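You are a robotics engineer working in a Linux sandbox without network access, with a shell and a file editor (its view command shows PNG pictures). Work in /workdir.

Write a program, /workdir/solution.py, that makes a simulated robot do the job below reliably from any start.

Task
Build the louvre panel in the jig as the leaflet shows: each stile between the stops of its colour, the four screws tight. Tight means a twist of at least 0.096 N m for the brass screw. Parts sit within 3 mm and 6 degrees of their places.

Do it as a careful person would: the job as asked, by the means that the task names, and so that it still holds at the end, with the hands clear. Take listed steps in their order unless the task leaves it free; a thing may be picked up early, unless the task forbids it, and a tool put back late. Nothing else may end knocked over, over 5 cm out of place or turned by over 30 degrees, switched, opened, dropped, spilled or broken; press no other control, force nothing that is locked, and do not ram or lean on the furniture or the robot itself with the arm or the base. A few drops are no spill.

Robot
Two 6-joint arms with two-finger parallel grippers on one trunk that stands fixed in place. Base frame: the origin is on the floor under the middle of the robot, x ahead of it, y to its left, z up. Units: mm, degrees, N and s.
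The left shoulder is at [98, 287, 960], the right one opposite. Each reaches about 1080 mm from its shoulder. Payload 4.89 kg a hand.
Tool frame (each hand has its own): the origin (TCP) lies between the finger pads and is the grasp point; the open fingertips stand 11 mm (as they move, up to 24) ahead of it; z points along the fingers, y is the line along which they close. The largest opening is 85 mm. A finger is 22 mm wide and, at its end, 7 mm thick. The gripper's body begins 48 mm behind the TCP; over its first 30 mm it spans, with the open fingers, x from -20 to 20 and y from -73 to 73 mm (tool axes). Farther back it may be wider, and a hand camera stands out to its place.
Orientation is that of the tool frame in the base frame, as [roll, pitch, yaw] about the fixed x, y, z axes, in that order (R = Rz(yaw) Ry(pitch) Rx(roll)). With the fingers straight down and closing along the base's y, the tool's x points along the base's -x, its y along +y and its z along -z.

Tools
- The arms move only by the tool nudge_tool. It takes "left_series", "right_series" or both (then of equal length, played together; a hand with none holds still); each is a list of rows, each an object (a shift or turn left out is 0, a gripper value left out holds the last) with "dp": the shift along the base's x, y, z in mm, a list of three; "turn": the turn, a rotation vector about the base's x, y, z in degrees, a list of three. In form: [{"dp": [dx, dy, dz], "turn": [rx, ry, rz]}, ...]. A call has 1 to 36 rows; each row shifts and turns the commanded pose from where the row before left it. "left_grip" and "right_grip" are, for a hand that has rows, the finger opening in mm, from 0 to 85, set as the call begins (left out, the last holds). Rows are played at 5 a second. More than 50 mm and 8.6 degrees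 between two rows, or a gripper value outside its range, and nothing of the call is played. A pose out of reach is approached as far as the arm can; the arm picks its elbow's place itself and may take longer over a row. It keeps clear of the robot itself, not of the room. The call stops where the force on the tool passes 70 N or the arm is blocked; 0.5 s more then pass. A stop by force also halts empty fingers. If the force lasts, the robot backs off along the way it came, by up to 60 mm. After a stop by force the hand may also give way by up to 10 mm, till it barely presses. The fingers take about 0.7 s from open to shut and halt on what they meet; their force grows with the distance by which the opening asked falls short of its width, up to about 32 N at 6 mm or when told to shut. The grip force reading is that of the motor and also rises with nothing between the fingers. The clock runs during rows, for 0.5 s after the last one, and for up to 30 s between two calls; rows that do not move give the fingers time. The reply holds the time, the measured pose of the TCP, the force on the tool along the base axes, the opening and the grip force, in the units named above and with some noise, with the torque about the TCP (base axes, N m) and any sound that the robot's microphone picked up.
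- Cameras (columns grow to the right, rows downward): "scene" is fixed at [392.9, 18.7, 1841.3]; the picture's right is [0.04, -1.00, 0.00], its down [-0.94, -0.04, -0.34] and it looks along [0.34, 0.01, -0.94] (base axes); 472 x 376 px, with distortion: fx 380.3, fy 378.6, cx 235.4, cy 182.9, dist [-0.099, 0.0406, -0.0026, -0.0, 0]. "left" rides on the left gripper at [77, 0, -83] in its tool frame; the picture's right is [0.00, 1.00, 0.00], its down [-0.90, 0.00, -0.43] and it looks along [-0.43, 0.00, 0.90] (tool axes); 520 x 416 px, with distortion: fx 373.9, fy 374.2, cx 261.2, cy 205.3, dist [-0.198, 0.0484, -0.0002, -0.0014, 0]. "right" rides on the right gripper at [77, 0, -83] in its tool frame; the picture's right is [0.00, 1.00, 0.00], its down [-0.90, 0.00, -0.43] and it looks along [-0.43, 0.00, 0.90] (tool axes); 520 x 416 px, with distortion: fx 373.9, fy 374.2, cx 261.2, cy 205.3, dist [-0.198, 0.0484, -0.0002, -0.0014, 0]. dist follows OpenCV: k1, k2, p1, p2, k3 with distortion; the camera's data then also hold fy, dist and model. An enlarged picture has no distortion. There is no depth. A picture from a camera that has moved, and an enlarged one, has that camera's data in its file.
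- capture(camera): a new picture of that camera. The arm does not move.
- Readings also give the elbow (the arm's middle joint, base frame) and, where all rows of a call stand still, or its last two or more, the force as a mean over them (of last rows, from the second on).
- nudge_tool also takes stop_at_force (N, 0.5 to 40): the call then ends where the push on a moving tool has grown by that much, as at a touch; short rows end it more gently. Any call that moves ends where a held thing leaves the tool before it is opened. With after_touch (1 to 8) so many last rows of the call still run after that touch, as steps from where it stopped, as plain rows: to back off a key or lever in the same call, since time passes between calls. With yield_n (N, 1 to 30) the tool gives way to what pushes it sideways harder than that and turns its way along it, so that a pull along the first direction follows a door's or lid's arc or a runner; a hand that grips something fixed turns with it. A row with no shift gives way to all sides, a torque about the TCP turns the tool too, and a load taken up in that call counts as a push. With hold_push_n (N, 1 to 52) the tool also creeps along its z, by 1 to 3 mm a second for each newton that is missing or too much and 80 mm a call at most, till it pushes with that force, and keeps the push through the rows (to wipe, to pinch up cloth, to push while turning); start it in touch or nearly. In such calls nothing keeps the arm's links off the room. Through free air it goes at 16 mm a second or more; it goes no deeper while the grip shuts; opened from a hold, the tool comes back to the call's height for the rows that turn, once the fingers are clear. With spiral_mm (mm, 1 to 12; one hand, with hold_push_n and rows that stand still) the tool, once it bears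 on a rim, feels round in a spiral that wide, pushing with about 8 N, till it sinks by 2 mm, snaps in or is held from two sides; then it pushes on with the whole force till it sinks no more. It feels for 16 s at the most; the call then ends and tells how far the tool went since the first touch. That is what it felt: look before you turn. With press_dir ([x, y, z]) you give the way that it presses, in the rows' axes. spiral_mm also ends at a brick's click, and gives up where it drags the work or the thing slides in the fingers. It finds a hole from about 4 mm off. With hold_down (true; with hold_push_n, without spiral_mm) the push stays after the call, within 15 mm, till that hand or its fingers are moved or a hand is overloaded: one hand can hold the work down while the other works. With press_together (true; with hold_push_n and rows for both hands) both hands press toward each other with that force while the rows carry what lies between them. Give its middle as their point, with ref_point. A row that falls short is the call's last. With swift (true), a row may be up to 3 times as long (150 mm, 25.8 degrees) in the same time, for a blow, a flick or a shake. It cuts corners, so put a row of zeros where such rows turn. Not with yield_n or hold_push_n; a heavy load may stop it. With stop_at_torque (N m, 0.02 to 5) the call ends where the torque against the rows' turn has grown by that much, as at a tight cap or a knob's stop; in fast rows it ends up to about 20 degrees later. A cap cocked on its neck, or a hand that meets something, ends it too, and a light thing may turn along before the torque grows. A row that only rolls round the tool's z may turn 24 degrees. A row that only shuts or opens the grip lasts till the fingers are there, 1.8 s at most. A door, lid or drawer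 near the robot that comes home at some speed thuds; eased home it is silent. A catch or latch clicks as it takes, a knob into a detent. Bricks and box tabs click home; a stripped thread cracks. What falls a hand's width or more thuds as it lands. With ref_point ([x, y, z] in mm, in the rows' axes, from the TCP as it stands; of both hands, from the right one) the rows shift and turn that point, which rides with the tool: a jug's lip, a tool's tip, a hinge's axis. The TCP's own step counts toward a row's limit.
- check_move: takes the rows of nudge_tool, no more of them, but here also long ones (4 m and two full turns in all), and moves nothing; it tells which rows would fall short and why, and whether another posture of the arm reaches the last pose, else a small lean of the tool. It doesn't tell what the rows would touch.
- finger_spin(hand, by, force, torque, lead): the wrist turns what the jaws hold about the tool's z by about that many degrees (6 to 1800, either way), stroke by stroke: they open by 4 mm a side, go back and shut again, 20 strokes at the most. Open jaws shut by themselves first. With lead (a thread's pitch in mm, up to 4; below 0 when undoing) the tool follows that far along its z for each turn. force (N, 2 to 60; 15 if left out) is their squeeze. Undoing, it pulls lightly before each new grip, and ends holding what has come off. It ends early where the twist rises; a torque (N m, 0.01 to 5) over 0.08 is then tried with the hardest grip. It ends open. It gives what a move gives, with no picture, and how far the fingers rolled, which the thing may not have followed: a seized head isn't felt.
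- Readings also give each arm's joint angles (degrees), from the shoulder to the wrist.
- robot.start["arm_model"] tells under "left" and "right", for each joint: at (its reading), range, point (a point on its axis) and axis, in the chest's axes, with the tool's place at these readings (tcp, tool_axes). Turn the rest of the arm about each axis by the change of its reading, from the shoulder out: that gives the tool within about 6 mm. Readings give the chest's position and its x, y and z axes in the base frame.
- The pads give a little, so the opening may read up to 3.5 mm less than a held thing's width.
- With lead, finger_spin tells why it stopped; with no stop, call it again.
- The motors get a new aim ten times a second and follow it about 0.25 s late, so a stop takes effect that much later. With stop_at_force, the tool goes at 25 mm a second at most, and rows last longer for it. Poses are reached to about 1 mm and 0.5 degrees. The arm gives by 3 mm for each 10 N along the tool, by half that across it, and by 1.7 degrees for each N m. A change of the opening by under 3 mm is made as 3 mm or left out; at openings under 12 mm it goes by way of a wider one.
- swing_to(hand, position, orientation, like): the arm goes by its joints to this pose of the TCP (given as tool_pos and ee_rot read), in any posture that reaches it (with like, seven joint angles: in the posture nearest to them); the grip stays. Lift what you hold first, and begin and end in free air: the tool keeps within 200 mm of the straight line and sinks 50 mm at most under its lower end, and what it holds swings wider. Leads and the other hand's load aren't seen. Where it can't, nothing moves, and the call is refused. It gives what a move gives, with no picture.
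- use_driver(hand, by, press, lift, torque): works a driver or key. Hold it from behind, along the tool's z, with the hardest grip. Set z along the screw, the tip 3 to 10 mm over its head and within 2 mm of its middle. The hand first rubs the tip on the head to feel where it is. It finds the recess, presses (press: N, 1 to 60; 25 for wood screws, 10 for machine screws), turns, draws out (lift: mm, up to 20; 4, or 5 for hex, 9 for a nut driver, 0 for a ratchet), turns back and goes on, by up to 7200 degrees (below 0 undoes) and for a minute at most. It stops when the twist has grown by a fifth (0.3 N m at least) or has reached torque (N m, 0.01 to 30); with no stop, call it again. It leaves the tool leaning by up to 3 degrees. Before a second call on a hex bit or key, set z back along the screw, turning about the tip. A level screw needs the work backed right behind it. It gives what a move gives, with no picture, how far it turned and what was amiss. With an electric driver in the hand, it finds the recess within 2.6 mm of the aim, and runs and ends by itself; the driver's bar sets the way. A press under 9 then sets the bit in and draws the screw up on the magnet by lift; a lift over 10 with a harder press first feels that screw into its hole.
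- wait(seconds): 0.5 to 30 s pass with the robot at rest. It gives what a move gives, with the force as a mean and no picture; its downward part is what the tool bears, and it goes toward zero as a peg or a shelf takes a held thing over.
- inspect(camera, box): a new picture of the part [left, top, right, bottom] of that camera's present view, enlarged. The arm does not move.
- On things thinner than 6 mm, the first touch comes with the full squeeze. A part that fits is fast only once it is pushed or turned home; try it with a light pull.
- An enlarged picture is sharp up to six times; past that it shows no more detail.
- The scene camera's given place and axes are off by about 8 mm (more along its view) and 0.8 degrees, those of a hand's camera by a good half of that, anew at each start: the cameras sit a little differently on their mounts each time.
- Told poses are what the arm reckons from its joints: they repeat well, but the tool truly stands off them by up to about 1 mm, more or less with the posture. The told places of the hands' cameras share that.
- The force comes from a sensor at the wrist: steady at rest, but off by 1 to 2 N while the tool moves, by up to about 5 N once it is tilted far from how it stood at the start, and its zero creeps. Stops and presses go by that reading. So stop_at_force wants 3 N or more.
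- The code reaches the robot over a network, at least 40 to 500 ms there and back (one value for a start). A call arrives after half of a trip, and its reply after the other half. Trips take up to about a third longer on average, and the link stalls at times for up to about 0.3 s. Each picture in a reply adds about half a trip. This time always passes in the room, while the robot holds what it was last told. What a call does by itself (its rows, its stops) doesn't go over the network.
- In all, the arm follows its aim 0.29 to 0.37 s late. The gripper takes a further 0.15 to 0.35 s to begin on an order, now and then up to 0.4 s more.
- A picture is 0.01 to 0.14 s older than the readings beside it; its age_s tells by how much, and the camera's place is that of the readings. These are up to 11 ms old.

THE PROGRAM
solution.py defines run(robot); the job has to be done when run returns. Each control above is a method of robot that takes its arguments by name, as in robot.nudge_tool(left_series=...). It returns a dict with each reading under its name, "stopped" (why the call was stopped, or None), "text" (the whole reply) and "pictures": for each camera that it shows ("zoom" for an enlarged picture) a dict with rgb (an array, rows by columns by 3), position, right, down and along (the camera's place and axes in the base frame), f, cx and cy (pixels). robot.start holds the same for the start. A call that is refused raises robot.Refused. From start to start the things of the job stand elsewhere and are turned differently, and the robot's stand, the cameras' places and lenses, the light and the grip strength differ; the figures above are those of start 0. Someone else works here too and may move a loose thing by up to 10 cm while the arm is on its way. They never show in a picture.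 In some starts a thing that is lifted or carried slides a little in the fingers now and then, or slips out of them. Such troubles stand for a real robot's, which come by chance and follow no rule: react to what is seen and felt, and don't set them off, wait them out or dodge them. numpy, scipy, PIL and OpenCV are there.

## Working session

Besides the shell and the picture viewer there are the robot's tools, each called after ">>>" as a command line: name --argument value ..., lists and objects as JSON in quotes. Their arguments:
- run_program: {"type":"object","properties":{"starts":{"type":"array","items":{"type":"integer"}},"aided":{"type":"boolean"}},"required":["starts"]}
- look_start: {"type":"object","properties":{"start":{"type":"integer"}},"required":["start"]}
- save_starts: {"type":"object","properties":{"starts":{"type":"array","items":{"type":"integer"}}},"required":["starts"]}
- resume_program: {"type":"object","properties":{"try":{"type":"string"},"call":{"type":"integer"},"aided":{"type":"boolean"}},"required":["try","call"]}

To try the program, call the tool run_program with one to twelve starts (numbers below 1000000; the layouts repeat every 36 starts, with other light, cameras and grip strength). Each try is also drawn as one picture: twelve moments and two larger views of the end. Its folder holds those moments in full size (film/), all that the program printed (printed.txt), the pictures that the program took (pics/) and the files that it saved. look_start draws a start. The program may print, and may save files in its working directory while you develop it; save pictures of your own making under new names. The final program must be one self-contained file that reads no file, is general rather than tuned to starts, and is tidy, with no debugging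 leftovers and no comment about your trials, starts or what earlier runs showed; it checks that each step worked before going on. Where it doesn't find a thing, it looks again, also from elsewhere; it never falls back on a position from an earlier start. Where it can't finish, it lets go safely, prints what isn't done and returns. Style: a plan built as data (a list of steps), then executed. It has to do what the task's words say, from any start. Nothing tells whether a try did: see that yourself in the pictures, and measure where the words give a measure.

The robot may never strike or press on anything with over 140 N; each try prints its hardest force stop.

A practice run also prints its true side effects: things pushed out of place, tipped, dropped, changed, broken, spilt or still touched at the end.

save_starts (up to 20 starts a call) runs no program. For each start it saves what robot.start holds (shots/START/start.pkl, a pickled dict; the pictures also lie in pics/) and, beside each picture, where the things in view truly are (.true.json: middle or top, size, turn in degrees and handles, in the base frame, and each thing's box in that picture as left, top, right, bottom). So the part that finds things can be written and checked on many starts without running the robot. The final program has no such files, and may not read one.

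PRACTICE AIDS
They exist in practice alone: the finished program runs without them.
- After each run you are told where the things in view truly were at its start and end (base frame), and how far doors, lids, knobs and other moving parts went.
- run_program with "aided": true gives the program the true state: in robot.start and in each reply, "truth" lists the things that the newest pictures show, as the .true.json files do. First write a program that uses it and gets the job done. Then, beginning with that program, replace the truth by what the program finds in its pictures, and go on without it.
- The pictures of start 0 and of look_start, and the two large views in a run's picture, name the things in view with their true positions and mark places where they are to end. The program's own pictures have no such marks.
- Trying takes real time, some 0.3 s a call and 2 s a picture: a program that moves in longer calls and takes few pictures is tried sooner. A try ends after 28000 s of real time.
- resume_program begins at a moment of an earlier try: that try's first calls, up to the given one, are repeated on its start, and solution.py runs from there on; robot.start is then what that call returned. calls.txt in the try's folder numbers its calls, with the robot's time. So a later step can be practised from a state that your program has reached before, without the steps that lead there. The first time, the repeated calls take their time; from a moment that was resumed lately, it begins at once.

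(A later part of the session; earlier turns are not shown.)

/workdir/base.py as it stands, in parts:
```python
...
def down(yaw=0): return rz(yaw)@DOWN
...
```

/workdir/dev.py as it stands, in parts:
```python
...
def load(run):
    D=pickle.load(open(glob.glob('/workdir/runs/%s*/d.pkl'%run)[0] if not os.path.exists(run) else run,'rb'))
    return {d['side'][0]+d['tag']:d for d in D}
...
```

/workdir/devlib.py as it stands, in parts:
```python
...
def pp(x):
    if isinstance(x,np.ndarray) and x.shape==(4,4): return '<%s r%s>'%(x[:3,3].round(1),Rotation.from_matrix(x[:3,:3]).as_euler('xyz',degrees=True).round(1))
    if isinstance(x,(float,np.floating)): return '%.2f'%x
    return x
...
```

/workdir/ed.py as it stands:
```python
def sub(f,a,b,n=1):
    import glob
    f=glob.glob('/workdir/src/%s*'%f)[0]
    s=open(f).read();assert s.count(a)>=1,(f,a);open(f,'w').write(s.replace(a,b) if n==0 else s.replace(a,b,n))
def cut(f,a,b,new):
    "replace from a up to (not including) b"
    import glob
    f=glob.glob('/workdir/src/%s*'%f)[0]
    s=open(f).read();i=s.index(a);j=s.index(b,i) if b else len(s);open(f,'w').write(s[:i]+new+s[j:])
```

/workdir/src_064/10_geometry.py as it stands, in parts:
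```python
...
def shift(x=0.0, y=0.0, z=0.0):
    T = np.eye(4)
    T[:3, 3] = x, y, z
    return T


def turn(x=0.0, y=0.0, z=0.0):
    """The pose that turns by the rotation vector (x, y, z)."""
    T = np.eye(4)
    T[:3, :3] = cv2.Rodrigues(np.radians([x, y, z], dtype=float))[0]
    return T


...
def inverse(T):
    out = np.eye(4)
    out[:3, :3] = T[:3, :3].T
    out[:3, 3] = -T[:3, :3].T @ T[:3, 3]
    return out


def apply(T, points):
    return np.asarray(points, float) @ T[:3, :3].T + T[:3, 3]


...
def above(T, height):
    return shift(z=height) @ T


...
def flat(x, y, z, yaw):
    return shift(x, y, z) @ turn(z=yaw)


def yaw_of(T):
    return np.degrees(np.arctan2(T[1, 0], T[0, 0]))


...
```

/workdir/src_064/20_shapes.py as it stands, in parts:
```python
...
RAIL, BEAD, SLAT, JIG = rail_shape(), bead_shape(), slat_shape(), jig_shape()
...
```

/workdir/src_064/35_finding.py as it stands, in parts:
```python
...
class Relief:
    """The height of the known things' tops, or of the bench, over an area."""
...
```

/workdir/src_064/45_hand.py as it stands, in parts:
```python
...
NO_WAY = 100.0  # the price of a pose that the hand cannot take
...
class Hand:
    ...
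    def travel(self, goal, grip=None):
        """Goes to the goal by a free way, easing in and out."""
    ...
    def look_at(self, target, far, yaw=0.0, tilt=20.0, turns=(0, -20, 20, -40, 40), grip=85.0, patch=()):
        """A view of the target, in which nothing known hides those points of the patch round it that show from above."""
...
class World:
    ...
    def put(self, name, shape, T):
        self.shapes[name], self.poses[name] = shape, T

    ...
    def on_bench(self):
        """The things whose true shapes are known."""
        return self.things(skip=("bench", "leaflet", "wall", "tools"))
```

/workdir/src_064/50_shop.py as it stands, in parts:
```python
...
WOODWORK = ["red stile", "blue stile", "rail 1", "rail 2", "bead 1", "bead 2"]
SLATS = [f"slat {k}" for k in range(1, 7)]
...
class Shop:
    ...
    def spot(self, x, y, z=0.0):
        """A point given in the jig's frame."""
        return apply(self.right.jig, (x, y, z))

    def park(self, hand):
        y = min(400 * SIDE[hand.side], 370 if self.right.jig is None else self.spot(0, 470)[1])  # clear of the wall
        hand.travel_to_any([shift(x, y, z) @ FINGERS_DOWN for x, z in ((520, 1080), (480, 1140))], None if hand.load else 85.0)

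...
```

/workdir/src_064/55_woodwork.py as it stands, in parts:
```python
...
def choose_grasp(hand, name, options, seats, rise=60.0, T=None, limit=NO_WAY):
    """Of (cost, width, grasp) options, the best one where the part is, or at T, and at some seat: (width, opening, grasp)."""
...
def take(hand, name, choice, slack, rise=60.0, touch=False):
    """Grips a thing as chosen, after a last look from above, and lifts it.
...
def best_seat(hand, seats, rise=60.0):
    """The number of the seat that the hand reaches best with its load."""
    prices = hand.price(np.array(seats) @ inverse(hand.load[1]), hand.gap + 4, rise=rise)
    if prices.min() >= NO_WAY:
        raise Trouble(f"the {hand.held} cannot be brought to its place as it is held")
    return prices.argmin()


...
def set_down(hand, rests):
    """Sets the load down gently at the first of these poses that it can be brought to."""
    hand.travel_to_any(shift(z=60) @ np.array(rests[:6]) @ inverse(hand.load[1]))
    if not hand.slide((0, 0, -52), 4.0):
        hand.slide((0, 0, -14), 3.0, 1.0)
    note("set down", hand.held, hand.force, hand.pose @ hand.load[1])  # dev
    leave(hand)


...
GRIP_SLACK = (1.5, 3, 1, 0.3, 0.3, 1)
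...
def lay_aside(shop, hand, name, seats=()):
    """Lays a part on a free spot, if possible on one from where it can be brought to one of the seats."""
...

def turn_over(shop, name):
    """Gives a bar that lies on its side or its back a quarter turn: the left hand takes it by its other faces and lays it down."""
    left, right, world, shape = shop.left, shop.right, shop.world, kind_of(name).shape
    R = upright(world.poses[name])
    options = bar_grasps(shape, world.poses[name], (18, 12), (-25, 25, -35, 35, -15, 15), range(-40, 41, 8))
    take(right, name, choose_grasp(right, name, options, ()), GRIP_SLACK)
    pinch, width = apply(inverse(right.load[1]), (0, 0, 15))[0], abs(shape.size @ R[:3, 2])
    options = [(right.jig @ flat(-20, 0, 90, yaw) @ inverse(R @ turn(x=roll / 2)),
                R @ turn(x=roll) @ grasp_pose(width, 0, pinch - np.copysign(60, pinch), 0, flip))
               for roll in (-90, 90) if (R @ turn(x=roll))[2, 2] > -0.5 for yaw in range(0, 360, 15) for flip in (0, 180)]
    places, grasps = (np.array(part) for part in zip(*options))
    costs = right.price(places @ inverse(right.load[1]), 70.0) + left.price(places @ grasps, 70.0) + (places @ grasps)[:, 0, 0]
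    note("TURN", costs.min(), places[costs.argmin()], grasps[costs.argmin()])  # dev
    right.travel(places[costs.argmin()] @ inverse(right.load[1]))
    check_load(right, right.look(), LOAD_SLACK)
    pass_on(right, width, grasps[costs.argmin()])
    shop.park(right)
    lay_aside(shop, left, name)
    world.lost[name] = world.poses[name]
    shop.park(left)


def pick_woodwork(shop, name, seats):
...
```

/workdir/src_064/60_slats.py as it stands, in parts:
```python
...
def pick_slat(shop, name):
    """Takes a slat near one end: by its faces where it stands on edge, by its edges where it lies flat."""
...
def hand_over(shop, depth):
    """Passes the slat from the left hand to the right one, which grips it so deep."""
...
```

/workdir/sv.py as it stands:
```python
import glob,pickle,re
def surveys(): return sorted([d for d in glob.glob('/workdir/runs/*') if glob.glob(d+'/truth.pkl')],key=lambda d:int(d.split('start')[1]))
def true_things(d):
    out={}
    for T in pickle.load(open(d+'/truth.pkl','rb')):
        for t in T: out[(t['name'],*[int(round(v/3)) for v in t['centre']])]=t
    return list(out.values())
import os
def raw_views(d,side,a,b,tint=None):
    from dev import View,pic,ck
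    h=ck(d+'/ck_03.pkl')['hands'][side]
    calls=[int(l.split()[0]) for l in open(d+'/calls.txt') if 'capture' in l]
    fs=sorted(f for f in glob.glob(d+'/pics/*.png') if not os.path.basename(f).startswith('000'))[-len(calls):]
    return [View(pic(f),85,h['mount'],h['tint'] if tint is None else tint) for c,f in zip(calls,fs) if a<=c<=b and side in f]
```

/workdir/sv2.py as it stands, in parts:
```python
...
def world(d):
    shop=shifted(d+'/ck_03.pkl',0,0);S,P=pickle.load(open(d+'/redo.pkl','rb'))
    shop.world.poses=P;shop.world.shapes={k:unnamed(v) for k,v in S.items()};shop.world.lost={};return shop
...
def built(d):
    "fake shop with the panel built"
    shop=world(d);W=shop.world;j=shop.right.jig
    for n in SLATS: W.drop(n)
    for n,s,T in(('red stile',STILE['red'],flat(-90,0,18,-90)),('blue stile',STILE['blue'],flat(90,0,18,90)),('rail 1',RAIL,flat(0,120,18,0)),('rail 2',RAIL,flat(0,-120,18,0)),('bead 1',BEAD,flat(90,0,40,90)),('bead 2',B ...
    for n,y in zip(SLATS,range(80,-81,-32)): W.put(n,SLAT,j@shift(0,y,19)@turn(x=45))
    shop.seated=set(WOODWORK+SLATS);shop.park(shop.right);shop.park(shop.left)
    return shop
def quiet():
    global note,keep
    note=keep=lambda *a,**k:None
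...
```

View /workdir/pics/s.png

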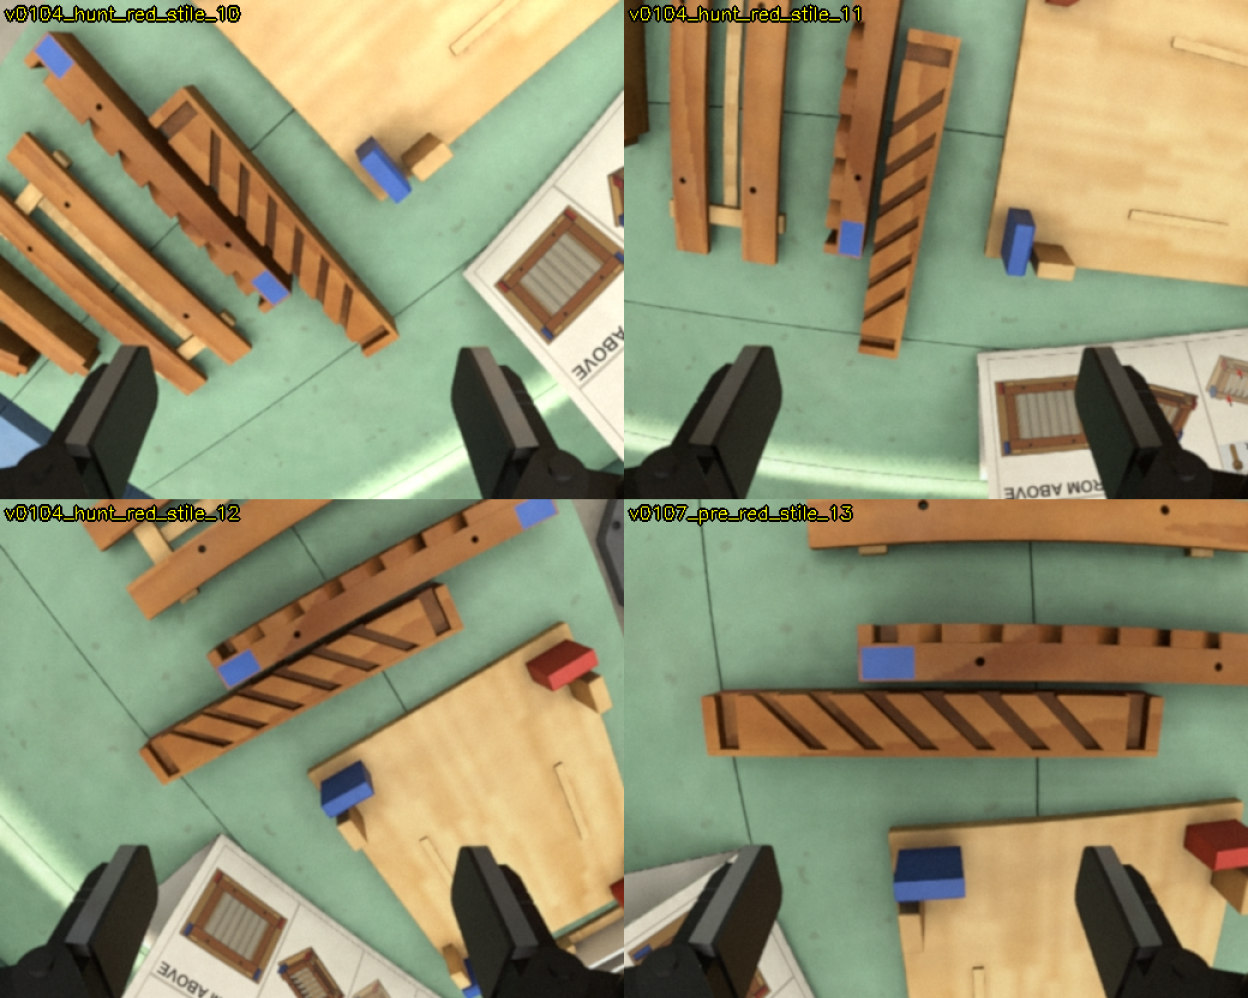

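```bash
cd /workdir; python3 - <<'E'
from ed import *
sub('55','''def turn_over(shop, name):
    """Gives a bar that lies on its side or its back a quarter turn: the left hand takes it by its other faces and lays it down."""
''','''def turn_over(shop, name):
    """Gives a bar that lies on its side or its back a quarter turn: the left hand takes it by its other faces and lays it down.

    One that cannot be gripped near its middle is only moved into the open."""
''')
sub('55','''    take(right, name, choose_grasp(right, name, options, ()), GRIP_SLACK)
    pinch''','''    choice = choose_grasp(right, name, options, ())
    if choice is None:
        return lay_aside(shop, right, name)
    take(right, name, choice, GRIP_SLACK)
    pinch''')
E
cat sim_t.py; cat sim_g.py | head -40; cat z.sh; cat sv2.py | head -80
```

```text
def sim(a):
    run,ck,name,roll,yaw,xy=a
    quiet();shop=shifted('/workdir/runs/048_start%d/ck_%02d.pkl'%(run,ck),0,0);W=shop.world;log=[]
    global note,check_load
    note=lambda *a:log.append((a[0],round(float(a[1]),1),pp(a[2]))) if a[0]=='TURN' else None
    check_load=lambda *a:None
    W.refit=lambda *a:True
    for h in(shop.left,shop.right):
        h.look=lambda:None;h.rest=lambda *a:None;h.force=np.zeros(3)
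        def grip(o,h=h): h.gap=(h.gap-(15 if h is shop.left else 10)) if o==0 else o
        h.grip=grip
    shop.park(shop.left)
    W.poses[name]=shop.right.jig@flat(*xy,18 if roll==180 else 15,yaw)@turn(x=roll)
    _p=pass_on
    def spy(g,w,gr):
        G=g.pose@g.load[1]@gr;log.append((g.other.room([G],w+15,skip=('other load',)).round(1),joints_for('right',g.pose).round(),joints_for('left',G).round()));_p(g,w,gr)
    globals()['pass_on']=spy
    try: turn_over(shop,name);log.append(round(tilt_of(W.lost[name])))
    except Trouble as t: log.append(str(t))
    globals()['pass_on']=_p
    return a,log
for a,l in pmap(sim,[(r,ck,n,roll,yaw,(0,0)) for r in(128,133,114) for ck,n in((4,'blue stile'),(6,'rail 2')) for roll,yaw in((90,90),(-90,90),(180,-90))]): print(*a[:5],*l)
def drops(d,N=3,SEED=0):
    shop=built(d);rng=np.random.default_rng(int(d[-2:])+SEED);things=shop.world.on_bench();G=Relief(things,shop.spot(0,100),300);out=[]
    body=np.array([(0,0,z) for z in(-9.6,-5,0,5)]+[(0,s*3,10) for s in(-1,1)]);rad=np.r_[[2.4]*4,1.7,1.7]
    while len(out)<N:
        x,y=rng.uniform(-140,180),rng.uniform(135,300)
        if rng.random()<.15: x,y=rng.choice([-1,1])*rng.uniform(80,150),rng.uniform(-80,130)
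        T=flat(*shop.spot(x,y)[:2],0,rng.uniform(0,360))
        h=G(apply(T,[(a,b,0) for a in(-12,0,12) for b in(-4,4)]))
        if np.ptp(h)>.5: continue
        a=rng.uniform(0,7);w=rng.uniform(-4,4);touch=False
        gap=lambda T:gaps_to(apply(shift(z=h[0])@T@KINDS['screw'].rest,body)[None],rad,things,h[0]+1)[0]
        if gap(T)<0: continue
        for k in range(40):
            U=moved(T,(.5*np.cos(a),.5*np.sin(a),0),(0,0,w/2))
            if gap(U)<0.1: touch=True;break
            if G(U[:3,3])<h[0]-1: break
            T=U
        if touch and rng.random()<.5:
            for k in range(400):
                U=moved(T,(*(.3*np.array([np.cos(a),np.sin(a)])+rng.normal(0,.2,2)),0),(0,0,rng.normal(0,3)))
                if gap(U)>0.1 and gap(U)<.6 and G(U[:3,3])>h[0]-1: T=U
        if touch or rng.random()<.3: out.append((shift(z=h[0])@T@KINDS['screw'].rest,touch))
    return out
def sim(d):
    quiet();out=[]
    anyhow = [lying_grasp(*way) for way in itertools.product(range(0, 360, 5), range(-60, 45, 6), (0, -0.6, 0.6, -1, 1))]
    for T,touch in drops(d):
        shop=built(d);hand=shop.left;W=shop.world;W.put('screw 4',SCREW,T);log=[]
        global note
        note=lambda *a:log.append(round(float(a[2] if a[0]=='grasp' else a[1]),1))
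        c=choose_grasp(hand,'screw 4',anyhow,(),30.)
        room=hand.room([T@c[2]],c[1],None,('screw 4','other hand'),T[2,3]-2)[0] if c else -9
        near=min((gaps_to(T[None,None,:3,3],np.zeros(1),[(W.shapes[n],P)],T[2,3]-2)[0],n) for n,P in W.poses.items() if n!='screw 4')[1]
        if room<1 or log[0]>20:
            try: sweep_screw(shop,'screw 4')
            except Trouble: pass
        out.append((d[-2:],apply(inverse(hand.jig),T[:3,3]).round().astype(int).tolist(),round(np.degrees(np.arctan2(T[1,2],T[0,2]))),touch,near,log,round(float(room),1),T))
    return out
if __name__=='__main__':
  t=time.time();res=sum(pmap(sim,surveys()),[]);pickle.dump(res,open('/tmp/g.pkl','wb'))
#!/bin/sh
# python from stdin with sv2.py (replay/check/world/pmap over the survey runs)
cd /workdir; (echo "exec(open('/workdir/sv2.py').read())"; cat) > /workdir/_z.py; OMP_NUM_THREADS=1 OPENBLAS_NUM_THREADS=1 python3 _z.py
exec(open('/workdir/th.py').read().split('import copy')[0])
import json
from PIL import Image
from sv import surveys,true_things
def pic(path):
    j=json.load(open(path[:-4]+'.json'));j['rgb']=np.array(Image.open(path).convert('RGB'));return j
def replay(d,quiet=True):
    "redo the survey's vision on its saved pictures; returns the shop and the views by call number"
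    global note,keep
    keep=lambda *a,**k:None
    if quiet: note=lambda *a:None
    shop=shifted(d+'/ck_01.pkl',0,0)
    calls=[int(l.split()[0]) for l in open(d+'/calls.txt') if 'capture' in l]
    fs=sorted(f for f in glob.glob(d+'/pics/*.png') if not os.path.basename(f).startswith('000'))[-len(calls):]
    V={}
    for h,first in((shop.right,len(calls)-21),(shop.left,len(calls)-16)):
        h.tint=tint_from(View(pic(fs[first]),85,h.mount,np.ones(3)),h.jig)
        V.update({k-len(calls)+22:View(pic(f),85,h.mount,h.tint) for k,f in enumerate(fs) if h.side in f})
    queue=[V[k] for k in range(13,19)]
    for h in(shop.left,shop.right): h.look_at=lambda *a,**k:queue.pop(0)
    shop.survey_supplies();shop.survey_woodwork()
    for h in(shop.left,shop.right): del h.look_at
    return shop,V
NEED=WOODWORK+SLATS+['comb','screw block','driver','tool block']
def check(d):
    shop,V=replay(d);P=shop.world.poses;tt=true_things(d);bad=[]
    pickle.dump(({k:named(v) for k,v in shop.world.shapes.items()},P),open(d+'/redo.pkl','wb'))
    for k in NEED:
        if k not in P: bad.append(k);continue
        key={'driver':'electric cross screwdriver','comb':'slat comb','slat':'louvre slat'}.get(k.split()[0],k)
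        ts=[t for t in tt if t['name']==key]
        if len(ts)>=(6 if 'louvre' in key else 1):
            t=min(ts,key=lambda t:np.hypot(*(P[k][:2,3]-t['centre'][:2])));e=np.hypot(*(P[k][:2,3]-t['centre'][:2]));a=(yaw_of(P[k])-t['yaw']+90)%180-90
            if e>4 or(abs(a)>3 and 'louvre' not in key): bad.append((k,round(e),round(a)))
    return d[-2:],bad
def world(d):
    shop=shifted(d+'/ck_03.pkl',0,0);S,P=pickle.load(open(d+'/redo.pkl','rb'))
    shop.world.poses=P;shop.world.shapes={k:unnamed(v) for k,v in S.items()};shop.world.lost={};return shop
def pmap(f,items):
    import multiprocessing as mp
    with mp.get_context('fork').Pool(min(8,os.cpu_count())) as p: return p.map(f,items,1)
def built(d):
    "fake shop with the panel built"
    shop=world(d);W=shop.world;j=shop.right.jig
    for n in SLATS: W.drop(n)
    for n,s,T in(('red stile',STILE['red'],flat(-90,0,18,-90)),('blue stile',STILE['blue'],flat(90,0,18,90)),('rail 1',RAIL,flat(0,120,18,0)),('rail 2',RAIL,flat(0,-120,18,0)),('bead 1',BEAD,flat(90,0,40,90)),('bead 2',BEAD,flat(-90,0,40,-90))): W.put(n,s,j@T)
    for n,y in zip(SLATS,range(80,-81,-32)): W.put(n,SLAT,j@shift(0,y,19)@turn(x=45))
    shop.seated=set(WOODWORK+SLATS);shop.park(shop.right);shop.park(shop.left)
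    return shop
def quiet():
    global note,keep
    note=keep=lambda *a,**k:None
def by(n): return [d for d in surveys() if d.endswith('start%d'%n)][0]
def culprit(hand,G,gap,skip=('bench',)):
    q=joints_for(hand.side,G);groups=hand.balls(q,gap,hand.load);best=(99,'','')
    for n,T in hand.world.poses.items():
        if n in skip: continue
        for part,(p,r) in zip(('hand','arm'),groups):
            best=min(best,(float(gaps_to(p,r,[(hand.world.shapes[n],T)])[0]),n,part))
    return best
import re
def P(p,r):
    T=shift(*p);T[:3,:3]=Rotation.from_euler('xyz',r,degrees=True).as_matrix();return T
def at_call(run,n,side):
    "(pose, gap) of a hand after the last nudge up to call n"
    l=[l for l in open(glob.glob('/workdir/runs/%s*'%run)[0]+'/replies.txt') if int(l[1:l.index(']')])<=n][-1]
    g=lambda k:eval(re.search(side+'_'+k+r': (\[.*?\]|[\d.]+)',l).group(1))
    return P(g('tool_pos'),g('ee_rot')),g('finger_gap')
```

```bash
cd /workdir; cat th.py | head -50; grep -n "class Relief" -A22 src/3*
```

```text
import glob,pickle
for f in sorted(glob.glob('/workdir/src/*.py')): exec(compile(open(f).read(),f,'exec'))
exec(open('/workdir/devlib.py').read())
class R:
    start={f'{s}_{k}':v for s in('left','right') for k,v in dict(tool_pos=[500,0,1000],ee_rot=[180,0,180],finger_gap=85,ft_force=[0,0,0],torque=[0,0,0]).items()}
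def fake(shop):
    for r in(shop.left,shop.right):
        def play(poses,grip=None,r=r,**k):
            r.aim=r.pose=poses[-1]
            if grip is not None: r.gap=grip
            return False
        r.play=play;r.look=lambda r=r:print('   look',r.side,pp(r.pose),joints_for(r.side,r.pose)[0].round())
def shifted(path,dx,dy):
  shop=Shop(R());restore(shop,path);fake(shop)
  S=shift(dx,dy)
  for k in shop.world.poses:
    if k!='bench': shop.world.poses[k]=S@shop.world.poses[k]
  for h in(shop.left,shop.right): h.jig=S@h.jig
  return shop
import copy
for dx,dy in((0,0),(50,-150),(50,0),(0,-150)):
  shop=shifted('/workdir/runs/025_start0/ck_19.pkl',dx,dy);L=shop.left;r=shop.right;print('==',dx,dy)
  options = [(abs(lean - 46) / 4, 42.0, turn(z=flip) @ shift(z=-24) @ turn(y=-lean) @ FINGERS_DOWN) for flip in (0, 180) for lean in (42, 46, 50, 54)]
  T=shop.world.poses['driver'];L.look_at(apply(T, (0, 0, -30)), 200, heading("left", T[:3, 3]), 35)
  w,o,g=choose_grasp(L,'driver',options,[above(seat, 2) for seat in driver_seats(shop, SCREWS[0])],50.)
  L.travel(above(T@g,50),o);L.load=DRIVER,inverse(g);L.held='driver';L.gap=42;shop.world.drop('driver');L.line(above(L.aim,36))
  for name in SCREWS:
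   try:
    shop.park(r)
    way=best_seat(L,[above(seat,2) for seat in driver_seats(shop,name)],20.)
    L.travel(above(driver_seats(shop,name)[way],16)@inverse(L.load[1]))
    [r.look_at(apply(shop.world.poses[name], (0, 0, 22)), 200, yaw, 50, (0, -15, 15)) for yaw in (25, 95)]
    L.line(above(L.aim,-28));print('   room',r.room([r.pose]))
    hold_bead(shop,name);r.line(above(r.aim,24));shop.park(r);L.line(above(L.aim,32))
   except Trouble as t: print(t)
  guess=flat(*T[:2,3],810,0);L.look_at(guess[:3, 3], 230, heading("left", guess[:3, 3]), 45);L.travel(above(T@g,85))
src/35_finding.py:35:class Relief:
src/35_finding.py-36-    """The height of the known things' tops, or of the bench, over an area."""
src/35_finding.py-37-
src/35_finding.py-38-    def __init__(self, things, centre, reach, swell=0.0):
src/35_finding.py-39-        self.corner, steps = np.array(centre[:2]) - reach, np.arange(0, 2 * reach + 2, 2.0)
src/35_finding.py-40-        floor = np.stack(np.broadcast_arrays(self.corner[0] + steps[:, None], self.corner[1] + steps, BENCH), -1)
src/35_finding.py-41-        eye, shares = np.array([*centre[:2], 1e6]), np.ones(len(steps) ** 2)
src/35_finding.py-42-        for shape, T in things:
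src/35_finding.py-43-            back = inverse(T)
src/35_finding.py-44-            shares = np.minimum(shares, shape.meets(apply(back, eye), apply(back, floor.reshape(-1, 3))))
src/35_finding.py-45-        self.heights = np.float32(eye[2] + shares * (BENCH - eye[2])).reshape(len(steps), -1)
src/35_finding.py-46-        self.heights = cv2.dilate(self.heights, cv2.getStructuringElement(cv2.MORPH_ELLIPSE, (int(swell) | 1,) * 2))
src/35_finding.py-47-
src/35_finding.py-48-    def __call__(self, points):
src/35_finding.py-49-        cells = np.clip(np.round((points[..., :2] - self.corner) / 2), 0, len(self.heights) - 1).astype(int)
src/35_finding.py-50-        return self.heights[cells[..., 0], cells[..., 1]]
src/35_finding.py-51-
src/35_finding.py-52-
src/35_finding.py-53-def level_bench(points):
src/35_finding.py-54-    return np.full(points.shape[:-1], BENCH)
src/35_finding.py-55-
src/35_finding.py-56-
src/35_finding.py-57-class Plan:
```

```bash
cd /workdir; cat > sim_w.py <<'E'
ORDER=['red stile','blue stile','rail 1','rail 2',*SLATS,'bead 1','bead 2']
SEAT={'red stile':(stile_seats,-1),'blue stile':(stile_seats,1),'rail 1':(rail_seats,1),'rail 2':(rail_seats,-1),'bead 1':(bead_seats,1),'bead 2':(bead_seats,-1)}
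def stage(d,name):
    shop=world(d);W=shop.world;B=built(d).world
    for n in ORDER[:ORDER.index(name)]: W.put(n,B.shapes[n],B.poses[n]);shop.seated.add(n)
    for n in WOODWORK:
        if n not in shop.seated and n in W.poses and apply(inverse(shop.right.jig),W.poses[n][:3,3])[1]>-150: W.poses[n]=shop.right.jig@flat(60,-720,-8,0)
    shop.jig_cleared=True;shop.park(shop.right);shop.park(shop.left)
    return shop
def rest_on(G,shape,xy,yaw,roll):
    R_=turn(x=roll);L,w,h=np.abs(R_[:3,:3]@shape.size)
    s=np.linspace(-L/2,L/2,40);F=flat(*xy,0,yaw)
    H=G(apply(F,np.array([[(a,b,0) for b in np.linspace(-w/2,w/2,7)] for a in s])));prof=H.max(1)
    ks=np.linspace(-.45,.45,181);z=(prof[None]-ks[:,None]*s).max(1);k=ks[np.argmin(z+1e-3*np.abs(ks))]
    touch=H>z.min()+k*s[:,None]-1.5
    if not(touch[:,:3].any() and touch[:,4:].any()): return None
    return shift(z=z.min())@F@turn(y=-np.degrees(np.arctan(k)))@shift(z=h/2)@R_
def fall(shop,name,rng):
    W=shop.world;T0=W.poses.pop(name);shape=W.shapes[name];G=Relief(W.on_bench(),shop.spot(0,-200 if name in WOODWORK else 150),560)
    to=shop.spot(0,0)[:2] if name in SLATS else SEAT[name][0](shop,SEAT[name][1])[0][:2,3]
    for _ in range(999):
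        u=rng.choice([0,rng.random()**1.5]);xy=T0[:2,3]+u*(to-T0[:2,3])+rng.normal(0,(10,20))
        yaw=yaw_of(T0)+u*rng.choice([-90,90])+rng.normal(0,6)
        roll=rng.choice([90,270] if name in SLATS else [0,180] if 'bead' in name else [0,90,270,180])
        T=rest_on(G,shape,xy,yaw,roll)
        if T is not None: return T
class Green:
    def __init__(s,views,z,centre,*a): s.x=centre[0]-190
    def at(s,hue,pts): return 1.0*(pts[...,0]>s.x)
def sim(a):
    d,seed=a
    global note,check_load,Plan,push_along,watch_load
    quiet();rng=np.random.default_rng(seed);name=str(rng.choice(NAMES));shop=stage(d,name);W=shop.world;log=[]
    if name not in W.poses: return None
    T0=fall(shop,name,rng)
    if T0 is None: return None
    W.poses[name]=T0;Plan=Green;shop.overview=lambda *a:[]
    def nt(*a):
        if a[0]=='grasp' and a[2]<100 and a[3:]: wid[0]=a[3]
        if a[0] in('TURN','PUSH'): log.append(a[0]+'%.0f'%a[1])
        if a[0]=='PUSH' and a[1]<NO_WAY: W.poses[name]=shift(*50*a[3])@W.poses[name]
        if a[0]=='set down': log.append('down')
    note=nt;wid=[0];check_load=lambda *a:None;W.refit=lambda *a:True
    watch_load=lambda hand,far,yaw,tilt:(hand.other.look_at((hand.pose@hand.load[1])[:3,3],far,yaw,tilt,(0,15,-15,30,-30),grip=50.),hand.pose@hand.load[1])
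    def locate(hand,n,s):
        T=W.poses[n];hand.look_at(T[:3,3],260,(yaw_of(T)+90*(1+(n in WOODWORK)))%180-90,15,(0,180,-180,-30,30,-60,60,-90,90))
        if W.shapes[n] in(BEAD,SLAT) and T[2,2]<0: W.poses[n]=T@turn(x=180)
        return W.poses[n]
    shop.locate=locate
    for h in(shop.left,shop.right):
        h.look=lambda:None;h.rest=lambda *a:None;h.force=np.zeros(3)
        def grip(o,h=h): h.gap=(h.gap-15 if h.other.held else wid[0]) if o==0 and h.gap<60 else o
        h.grip=grip
    for shop.tries in range(4):
        try:
            if name in SLATS:
                if not shop.left.held: pick_slat(shop,name)
                hand_over(shop,15)
            else:
                for holder in (shop.right, shop.left):
                    if holder.held: shop.park(holder.other);lay_aside(shop, holder, name, SEAT[name][0](shop,SEAT[name][1]) if holder is shop.right else ())
                seats=SEAT[name][0](shop,SEAT[name][1]);pick_woodwork(shop,name,seats);h=shop.right
                h.travel(above(seats[best_seat(h,seats)]@inverse(h.load[1]),62))
            log.append('OK');break
        except Trouble as t: log.append(str(t)[:26])
    return d[-2:],seed,name,pp(inverse(shop.right.jig)@T0),log
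def report(res):
    res=[r for r in res if r];print(len(res),sum(r[4][-1]=='OK' for r in res))
    for r in res:
        if r[4][-1]!='OK': print(*r[:4],*[k for k,_ in itertools.groupby(r[4])][:6])
E
(cat sim_w.py; echo "NAMES=WOODWORK
t=time.time();report(pmap(sim,[(d,int(d[-2:])*100+k) for d in surveys() for k in range(4)]));print(time.time()-t)") | timeout 570 ./z.sh 2>&1 | tail -40 | cut -c1-200
```

```text
144 143
60 6000 bead 1 <[ 95.8 -11.6  43.4] r[  0.   -1.4 -81.8]> down PUSH32 there is no way to grip th PUSH32 there is no way to grip th PUSH32
231.74010491371155
```

```bash
cd /workdir; (cat sim_w.py; echo "NAMES=SLATS
t=time.time();report(pmap(sim,[(d,int(d[-2:])*100+k) for d in surveys() for k in range(5)]));print(time.time()-t)
NAMES=WOODWORK
_l=leave
def leave(h,*a): print('leave',pp(inverse(h.jig)@h.pose@h.load[1]),pp(inverse(h.load[1])),pp(h.jig));_l(h,*a)
_p=push_along
def push_along(h,n): _p(h,n);print('pushed',pp(inverse(h.jig)@h.world.poses[n]))
print(sim((by(60),6000)))") | timeout 570 ./z.sh 2>&1 | tail -40 | cut -c1-200
```

```text
51 5100 slat 1 <[-18.1 117.5  39.4] r[-90.    0.   47.9]> no free way for the right 
51 5101 slat 2 <[-59.3 341.8  27.6] r[ 90.  -11.3  -2.8]> no free way for the right 
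51 5102 slat 5 <[-53.1 294.3  13.4] r[90.   0.  10.3]> no free way for the right 
51 5103 slat 5 <[-65.5 350.3  13.4] r[-90.    0.   17.7]> no free way for the right 
51 5104 slat 2 <[-56.4 355.4  29.8] r[-90.  -13.    5.7]> no free way for the right 
52 5201 slat 2 <[-45.1 343.6  13.4] r[90.   0.  -3.9]> there is no way to grip th
53 5304 slat 1 <[-46.4 306.5  13.4] r[90.   0.  -1.8]> there is no way to grip th
54 5400 slat 1 <[-30.3 167.6  38.9] r[-90.   -0.9 -35.2]> no free way for the right 
54 5401 slat 2 <[-35.  312.1  28.4] r[-90.  -12.7   6.4]> no free way for the right 
54 5402 slat 1 <[-37.5 239.2  37.7] r[-90.    0.  -11.4]> no free way for the right 
54 5403 slat 2 <[-20.4 336.7  37.7] r[-90.    0.    5.7]> no free way for the right 
54 5404 slat 2 <[-49.1 293.3  13.4] r[-90.    0.   -2.6]> no free way for the right 
55 5500 slat 5 <[-21.3 363.6  13.4] r[-90.    0.  167.6]> no free way for the right 
55 5501 slat 2 <[ -7.1 115.1  39.4] r[ 90.    0.  123.2]> no free way for the right 
55 5502 slat 6 <[-48.9 259.1  13.4] r[ 90.   0. 175.]> no free way for the right 
55 5503 slat 4 <[-49.3 368.4  13.4] r[ 90.    0.  176.6]> no free way for the right 
55 5504 slat 2 <[-33.1 332.1  37.1] r[  90.     0.  -176.6]> no free way for the right 
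58 5800 slat 2 <[-37.5 330.2  36.9] r[90.   0.   0.8]> no free way for the right 
58 5801 slat 3 <[-33.2 181.   41.9] r[90.   3.4 34.6]> no free way for the right 
58 5802 slat 2 <[-56.2 356.1  13.4] r[-90.    0.    3.2]> there is no way to grip th
58 5803 slat 4 <[ -7.7 134.2  39.4] r[90.  0. 76.]> no free way for the right 
58 5804 slat 2 <[-60.9 393.7  36.9] r[90.   0.   3.2]> no free way for the right 
59 5900 slat 6 <[-38.  181.8   9.3] r[ 90.    4.  -14.7]> no free way for the right 
59 5902 slat 2 <[-69.1 350.7  37.5] r[90.   0.  -2.6]> no free way for the right 
59 5903 slat 5 <[-21.3 115.6  41.9] r[ 90.    3.1 -34. ]> no free way for the right 
59 5904 slat 6 <[-42.5 244.   13.4] r[-90.    0.   -9.7]> no free way for the right 
60 6000 slat 5 <[ 6.4  7.4 37.2] r[ 90.    0.  -79.5]> no free way for the right 
60 6001 slat 6 <[-32.7  41.4  39.4] r[-90.    0.   66.8]> no free way for the right 
60 6002 slat 4 <[-45.  290.   13.4] r[-90.    0.   20.8]> no free way for the right 
60 6003 slat 3 <[-65.9 283.8  13.4] r[-90.    0.    3.6]> no free way for the right 
60 6004 slat 6 <[-60.  258.5  13.4] r[90.  0.  1.]> no free way for the right 
62 6201 slat 5 <[-47.  419.2  -8.6] r[ -90.    0. -177.]> there is no way to grip th
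71 7102 slat 1 <[-24.6 279.2  13.4] r[-90.    0.  177.3]> there is no way to grip th
260.7600338459015
leave <[  -4. -600.  -14.] r[  0.   0. 135.]> <[ 8.3 -0.  22.8] r[180.  32.  -0.]> <[828.1 -50.5 752. ] r[ 0.  0. -0.]>
pushed <[ -39.4 -564.6  -14. ] r[  0.   0. 135.]>
pushed <[ -74.7 -529.3  -14. ] r[  0.   0. 135.]>
pushed <[-110.1 -493.9  -14. ] r[  0.   0. 135.]>
pushed <[ -74.7 -529.3  -14. ] r[  0.   0. 135.]>
('60', 6000, 'bead 1', '<[ 95.8 -11.6  43.4] r[  0.   -1.4 -81.8]>', ['down', 'PUSH32', 'there is no way to grip th', 'PUSH32', 'there is no way to grip th', 'PUSH32', 'there is no way to grip th', 'P
```

```bash
cd /workdir; (cat sim_w.py; echo "NAMES=SLATS
import traceback
_r=Hand.route
def route(s,goal,gap):
    try: return _r(s,goal,gap)
    except NoWay:
        print([f.name for f in traceback.extract_stack()[-6:-1]],pp(s.aim),pp(goal),gap,s.other.gap,s.room([s.aim,goal],gap),s.room([s.aim,goal],gap,skip=('other hand',)),culprit(s,goal,gap),joints_for(s.side,goal).round());raise
Hand.route=route
print(sim((by(51),5102)))") | timeout 570 ./z.sh 2>&1 | tail -8 | cut -c1-330
```

```text
['<module>', 'sim', 'hand_over', 'pass_on', 'travel'] <[771.2 -54.5 985.2] r[180.   19.5 -70. ]> <[778.8 -65.9 922.5] r[-135.    0.   -0.]> 22.0 37.0 [ 59.97 -99.  ] [ 99. -99.] (99, '', '') [[   4.   42.   76.  123.   45. -174.]]
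['<module>', 'sim', 'hand_over', 'pass_on', 'travel'] <[771.2 -54.5 985.2] r[180.   19.5 -70. ]> <[778.8 -65.9 922.5] r[-135.    0.   -0.]> 22.0 37.0 [ 59.97 -99.  ] [ 99. -99.] (99, '', '') [[   4.   42.   76.  123.   45. -174.]]
['<module>', 'sim', 'hand_over', 'pass_on', 'travel'] <[771.2 -54.5 985.2] r[180.   19.5 -70. ]> <[778.8 -65.9 922.5] r[-135.    0.   -0.]> 22.0 37.0 [ 59.97 -99.  ] [ 99. -99.] (99, '', '') [[   4.   42.   76.  123.   45. -174.]]
['<module>', 'sim', 'hand_over', 'pass_on', 'travel'] <[771.2 -54.5 985.2] r[180.   19.5 -70. ]> <[778.8 -65.9 922.5] r[-135.    0.   -0.]> 22.0 37.0 [ 59.97 -99.  ] [ 99. -99.] (99, '', '') [[   4.   42.   76.  123.   45. -174.]]
('51', 5102, 'slat 5', '<[-53.1 294.3  13.4] r[90.   0.  10.3]>', ['no free way for the right ', 'no free way for the right ', 'no free way for the right ', 'no free way for the right '])
```

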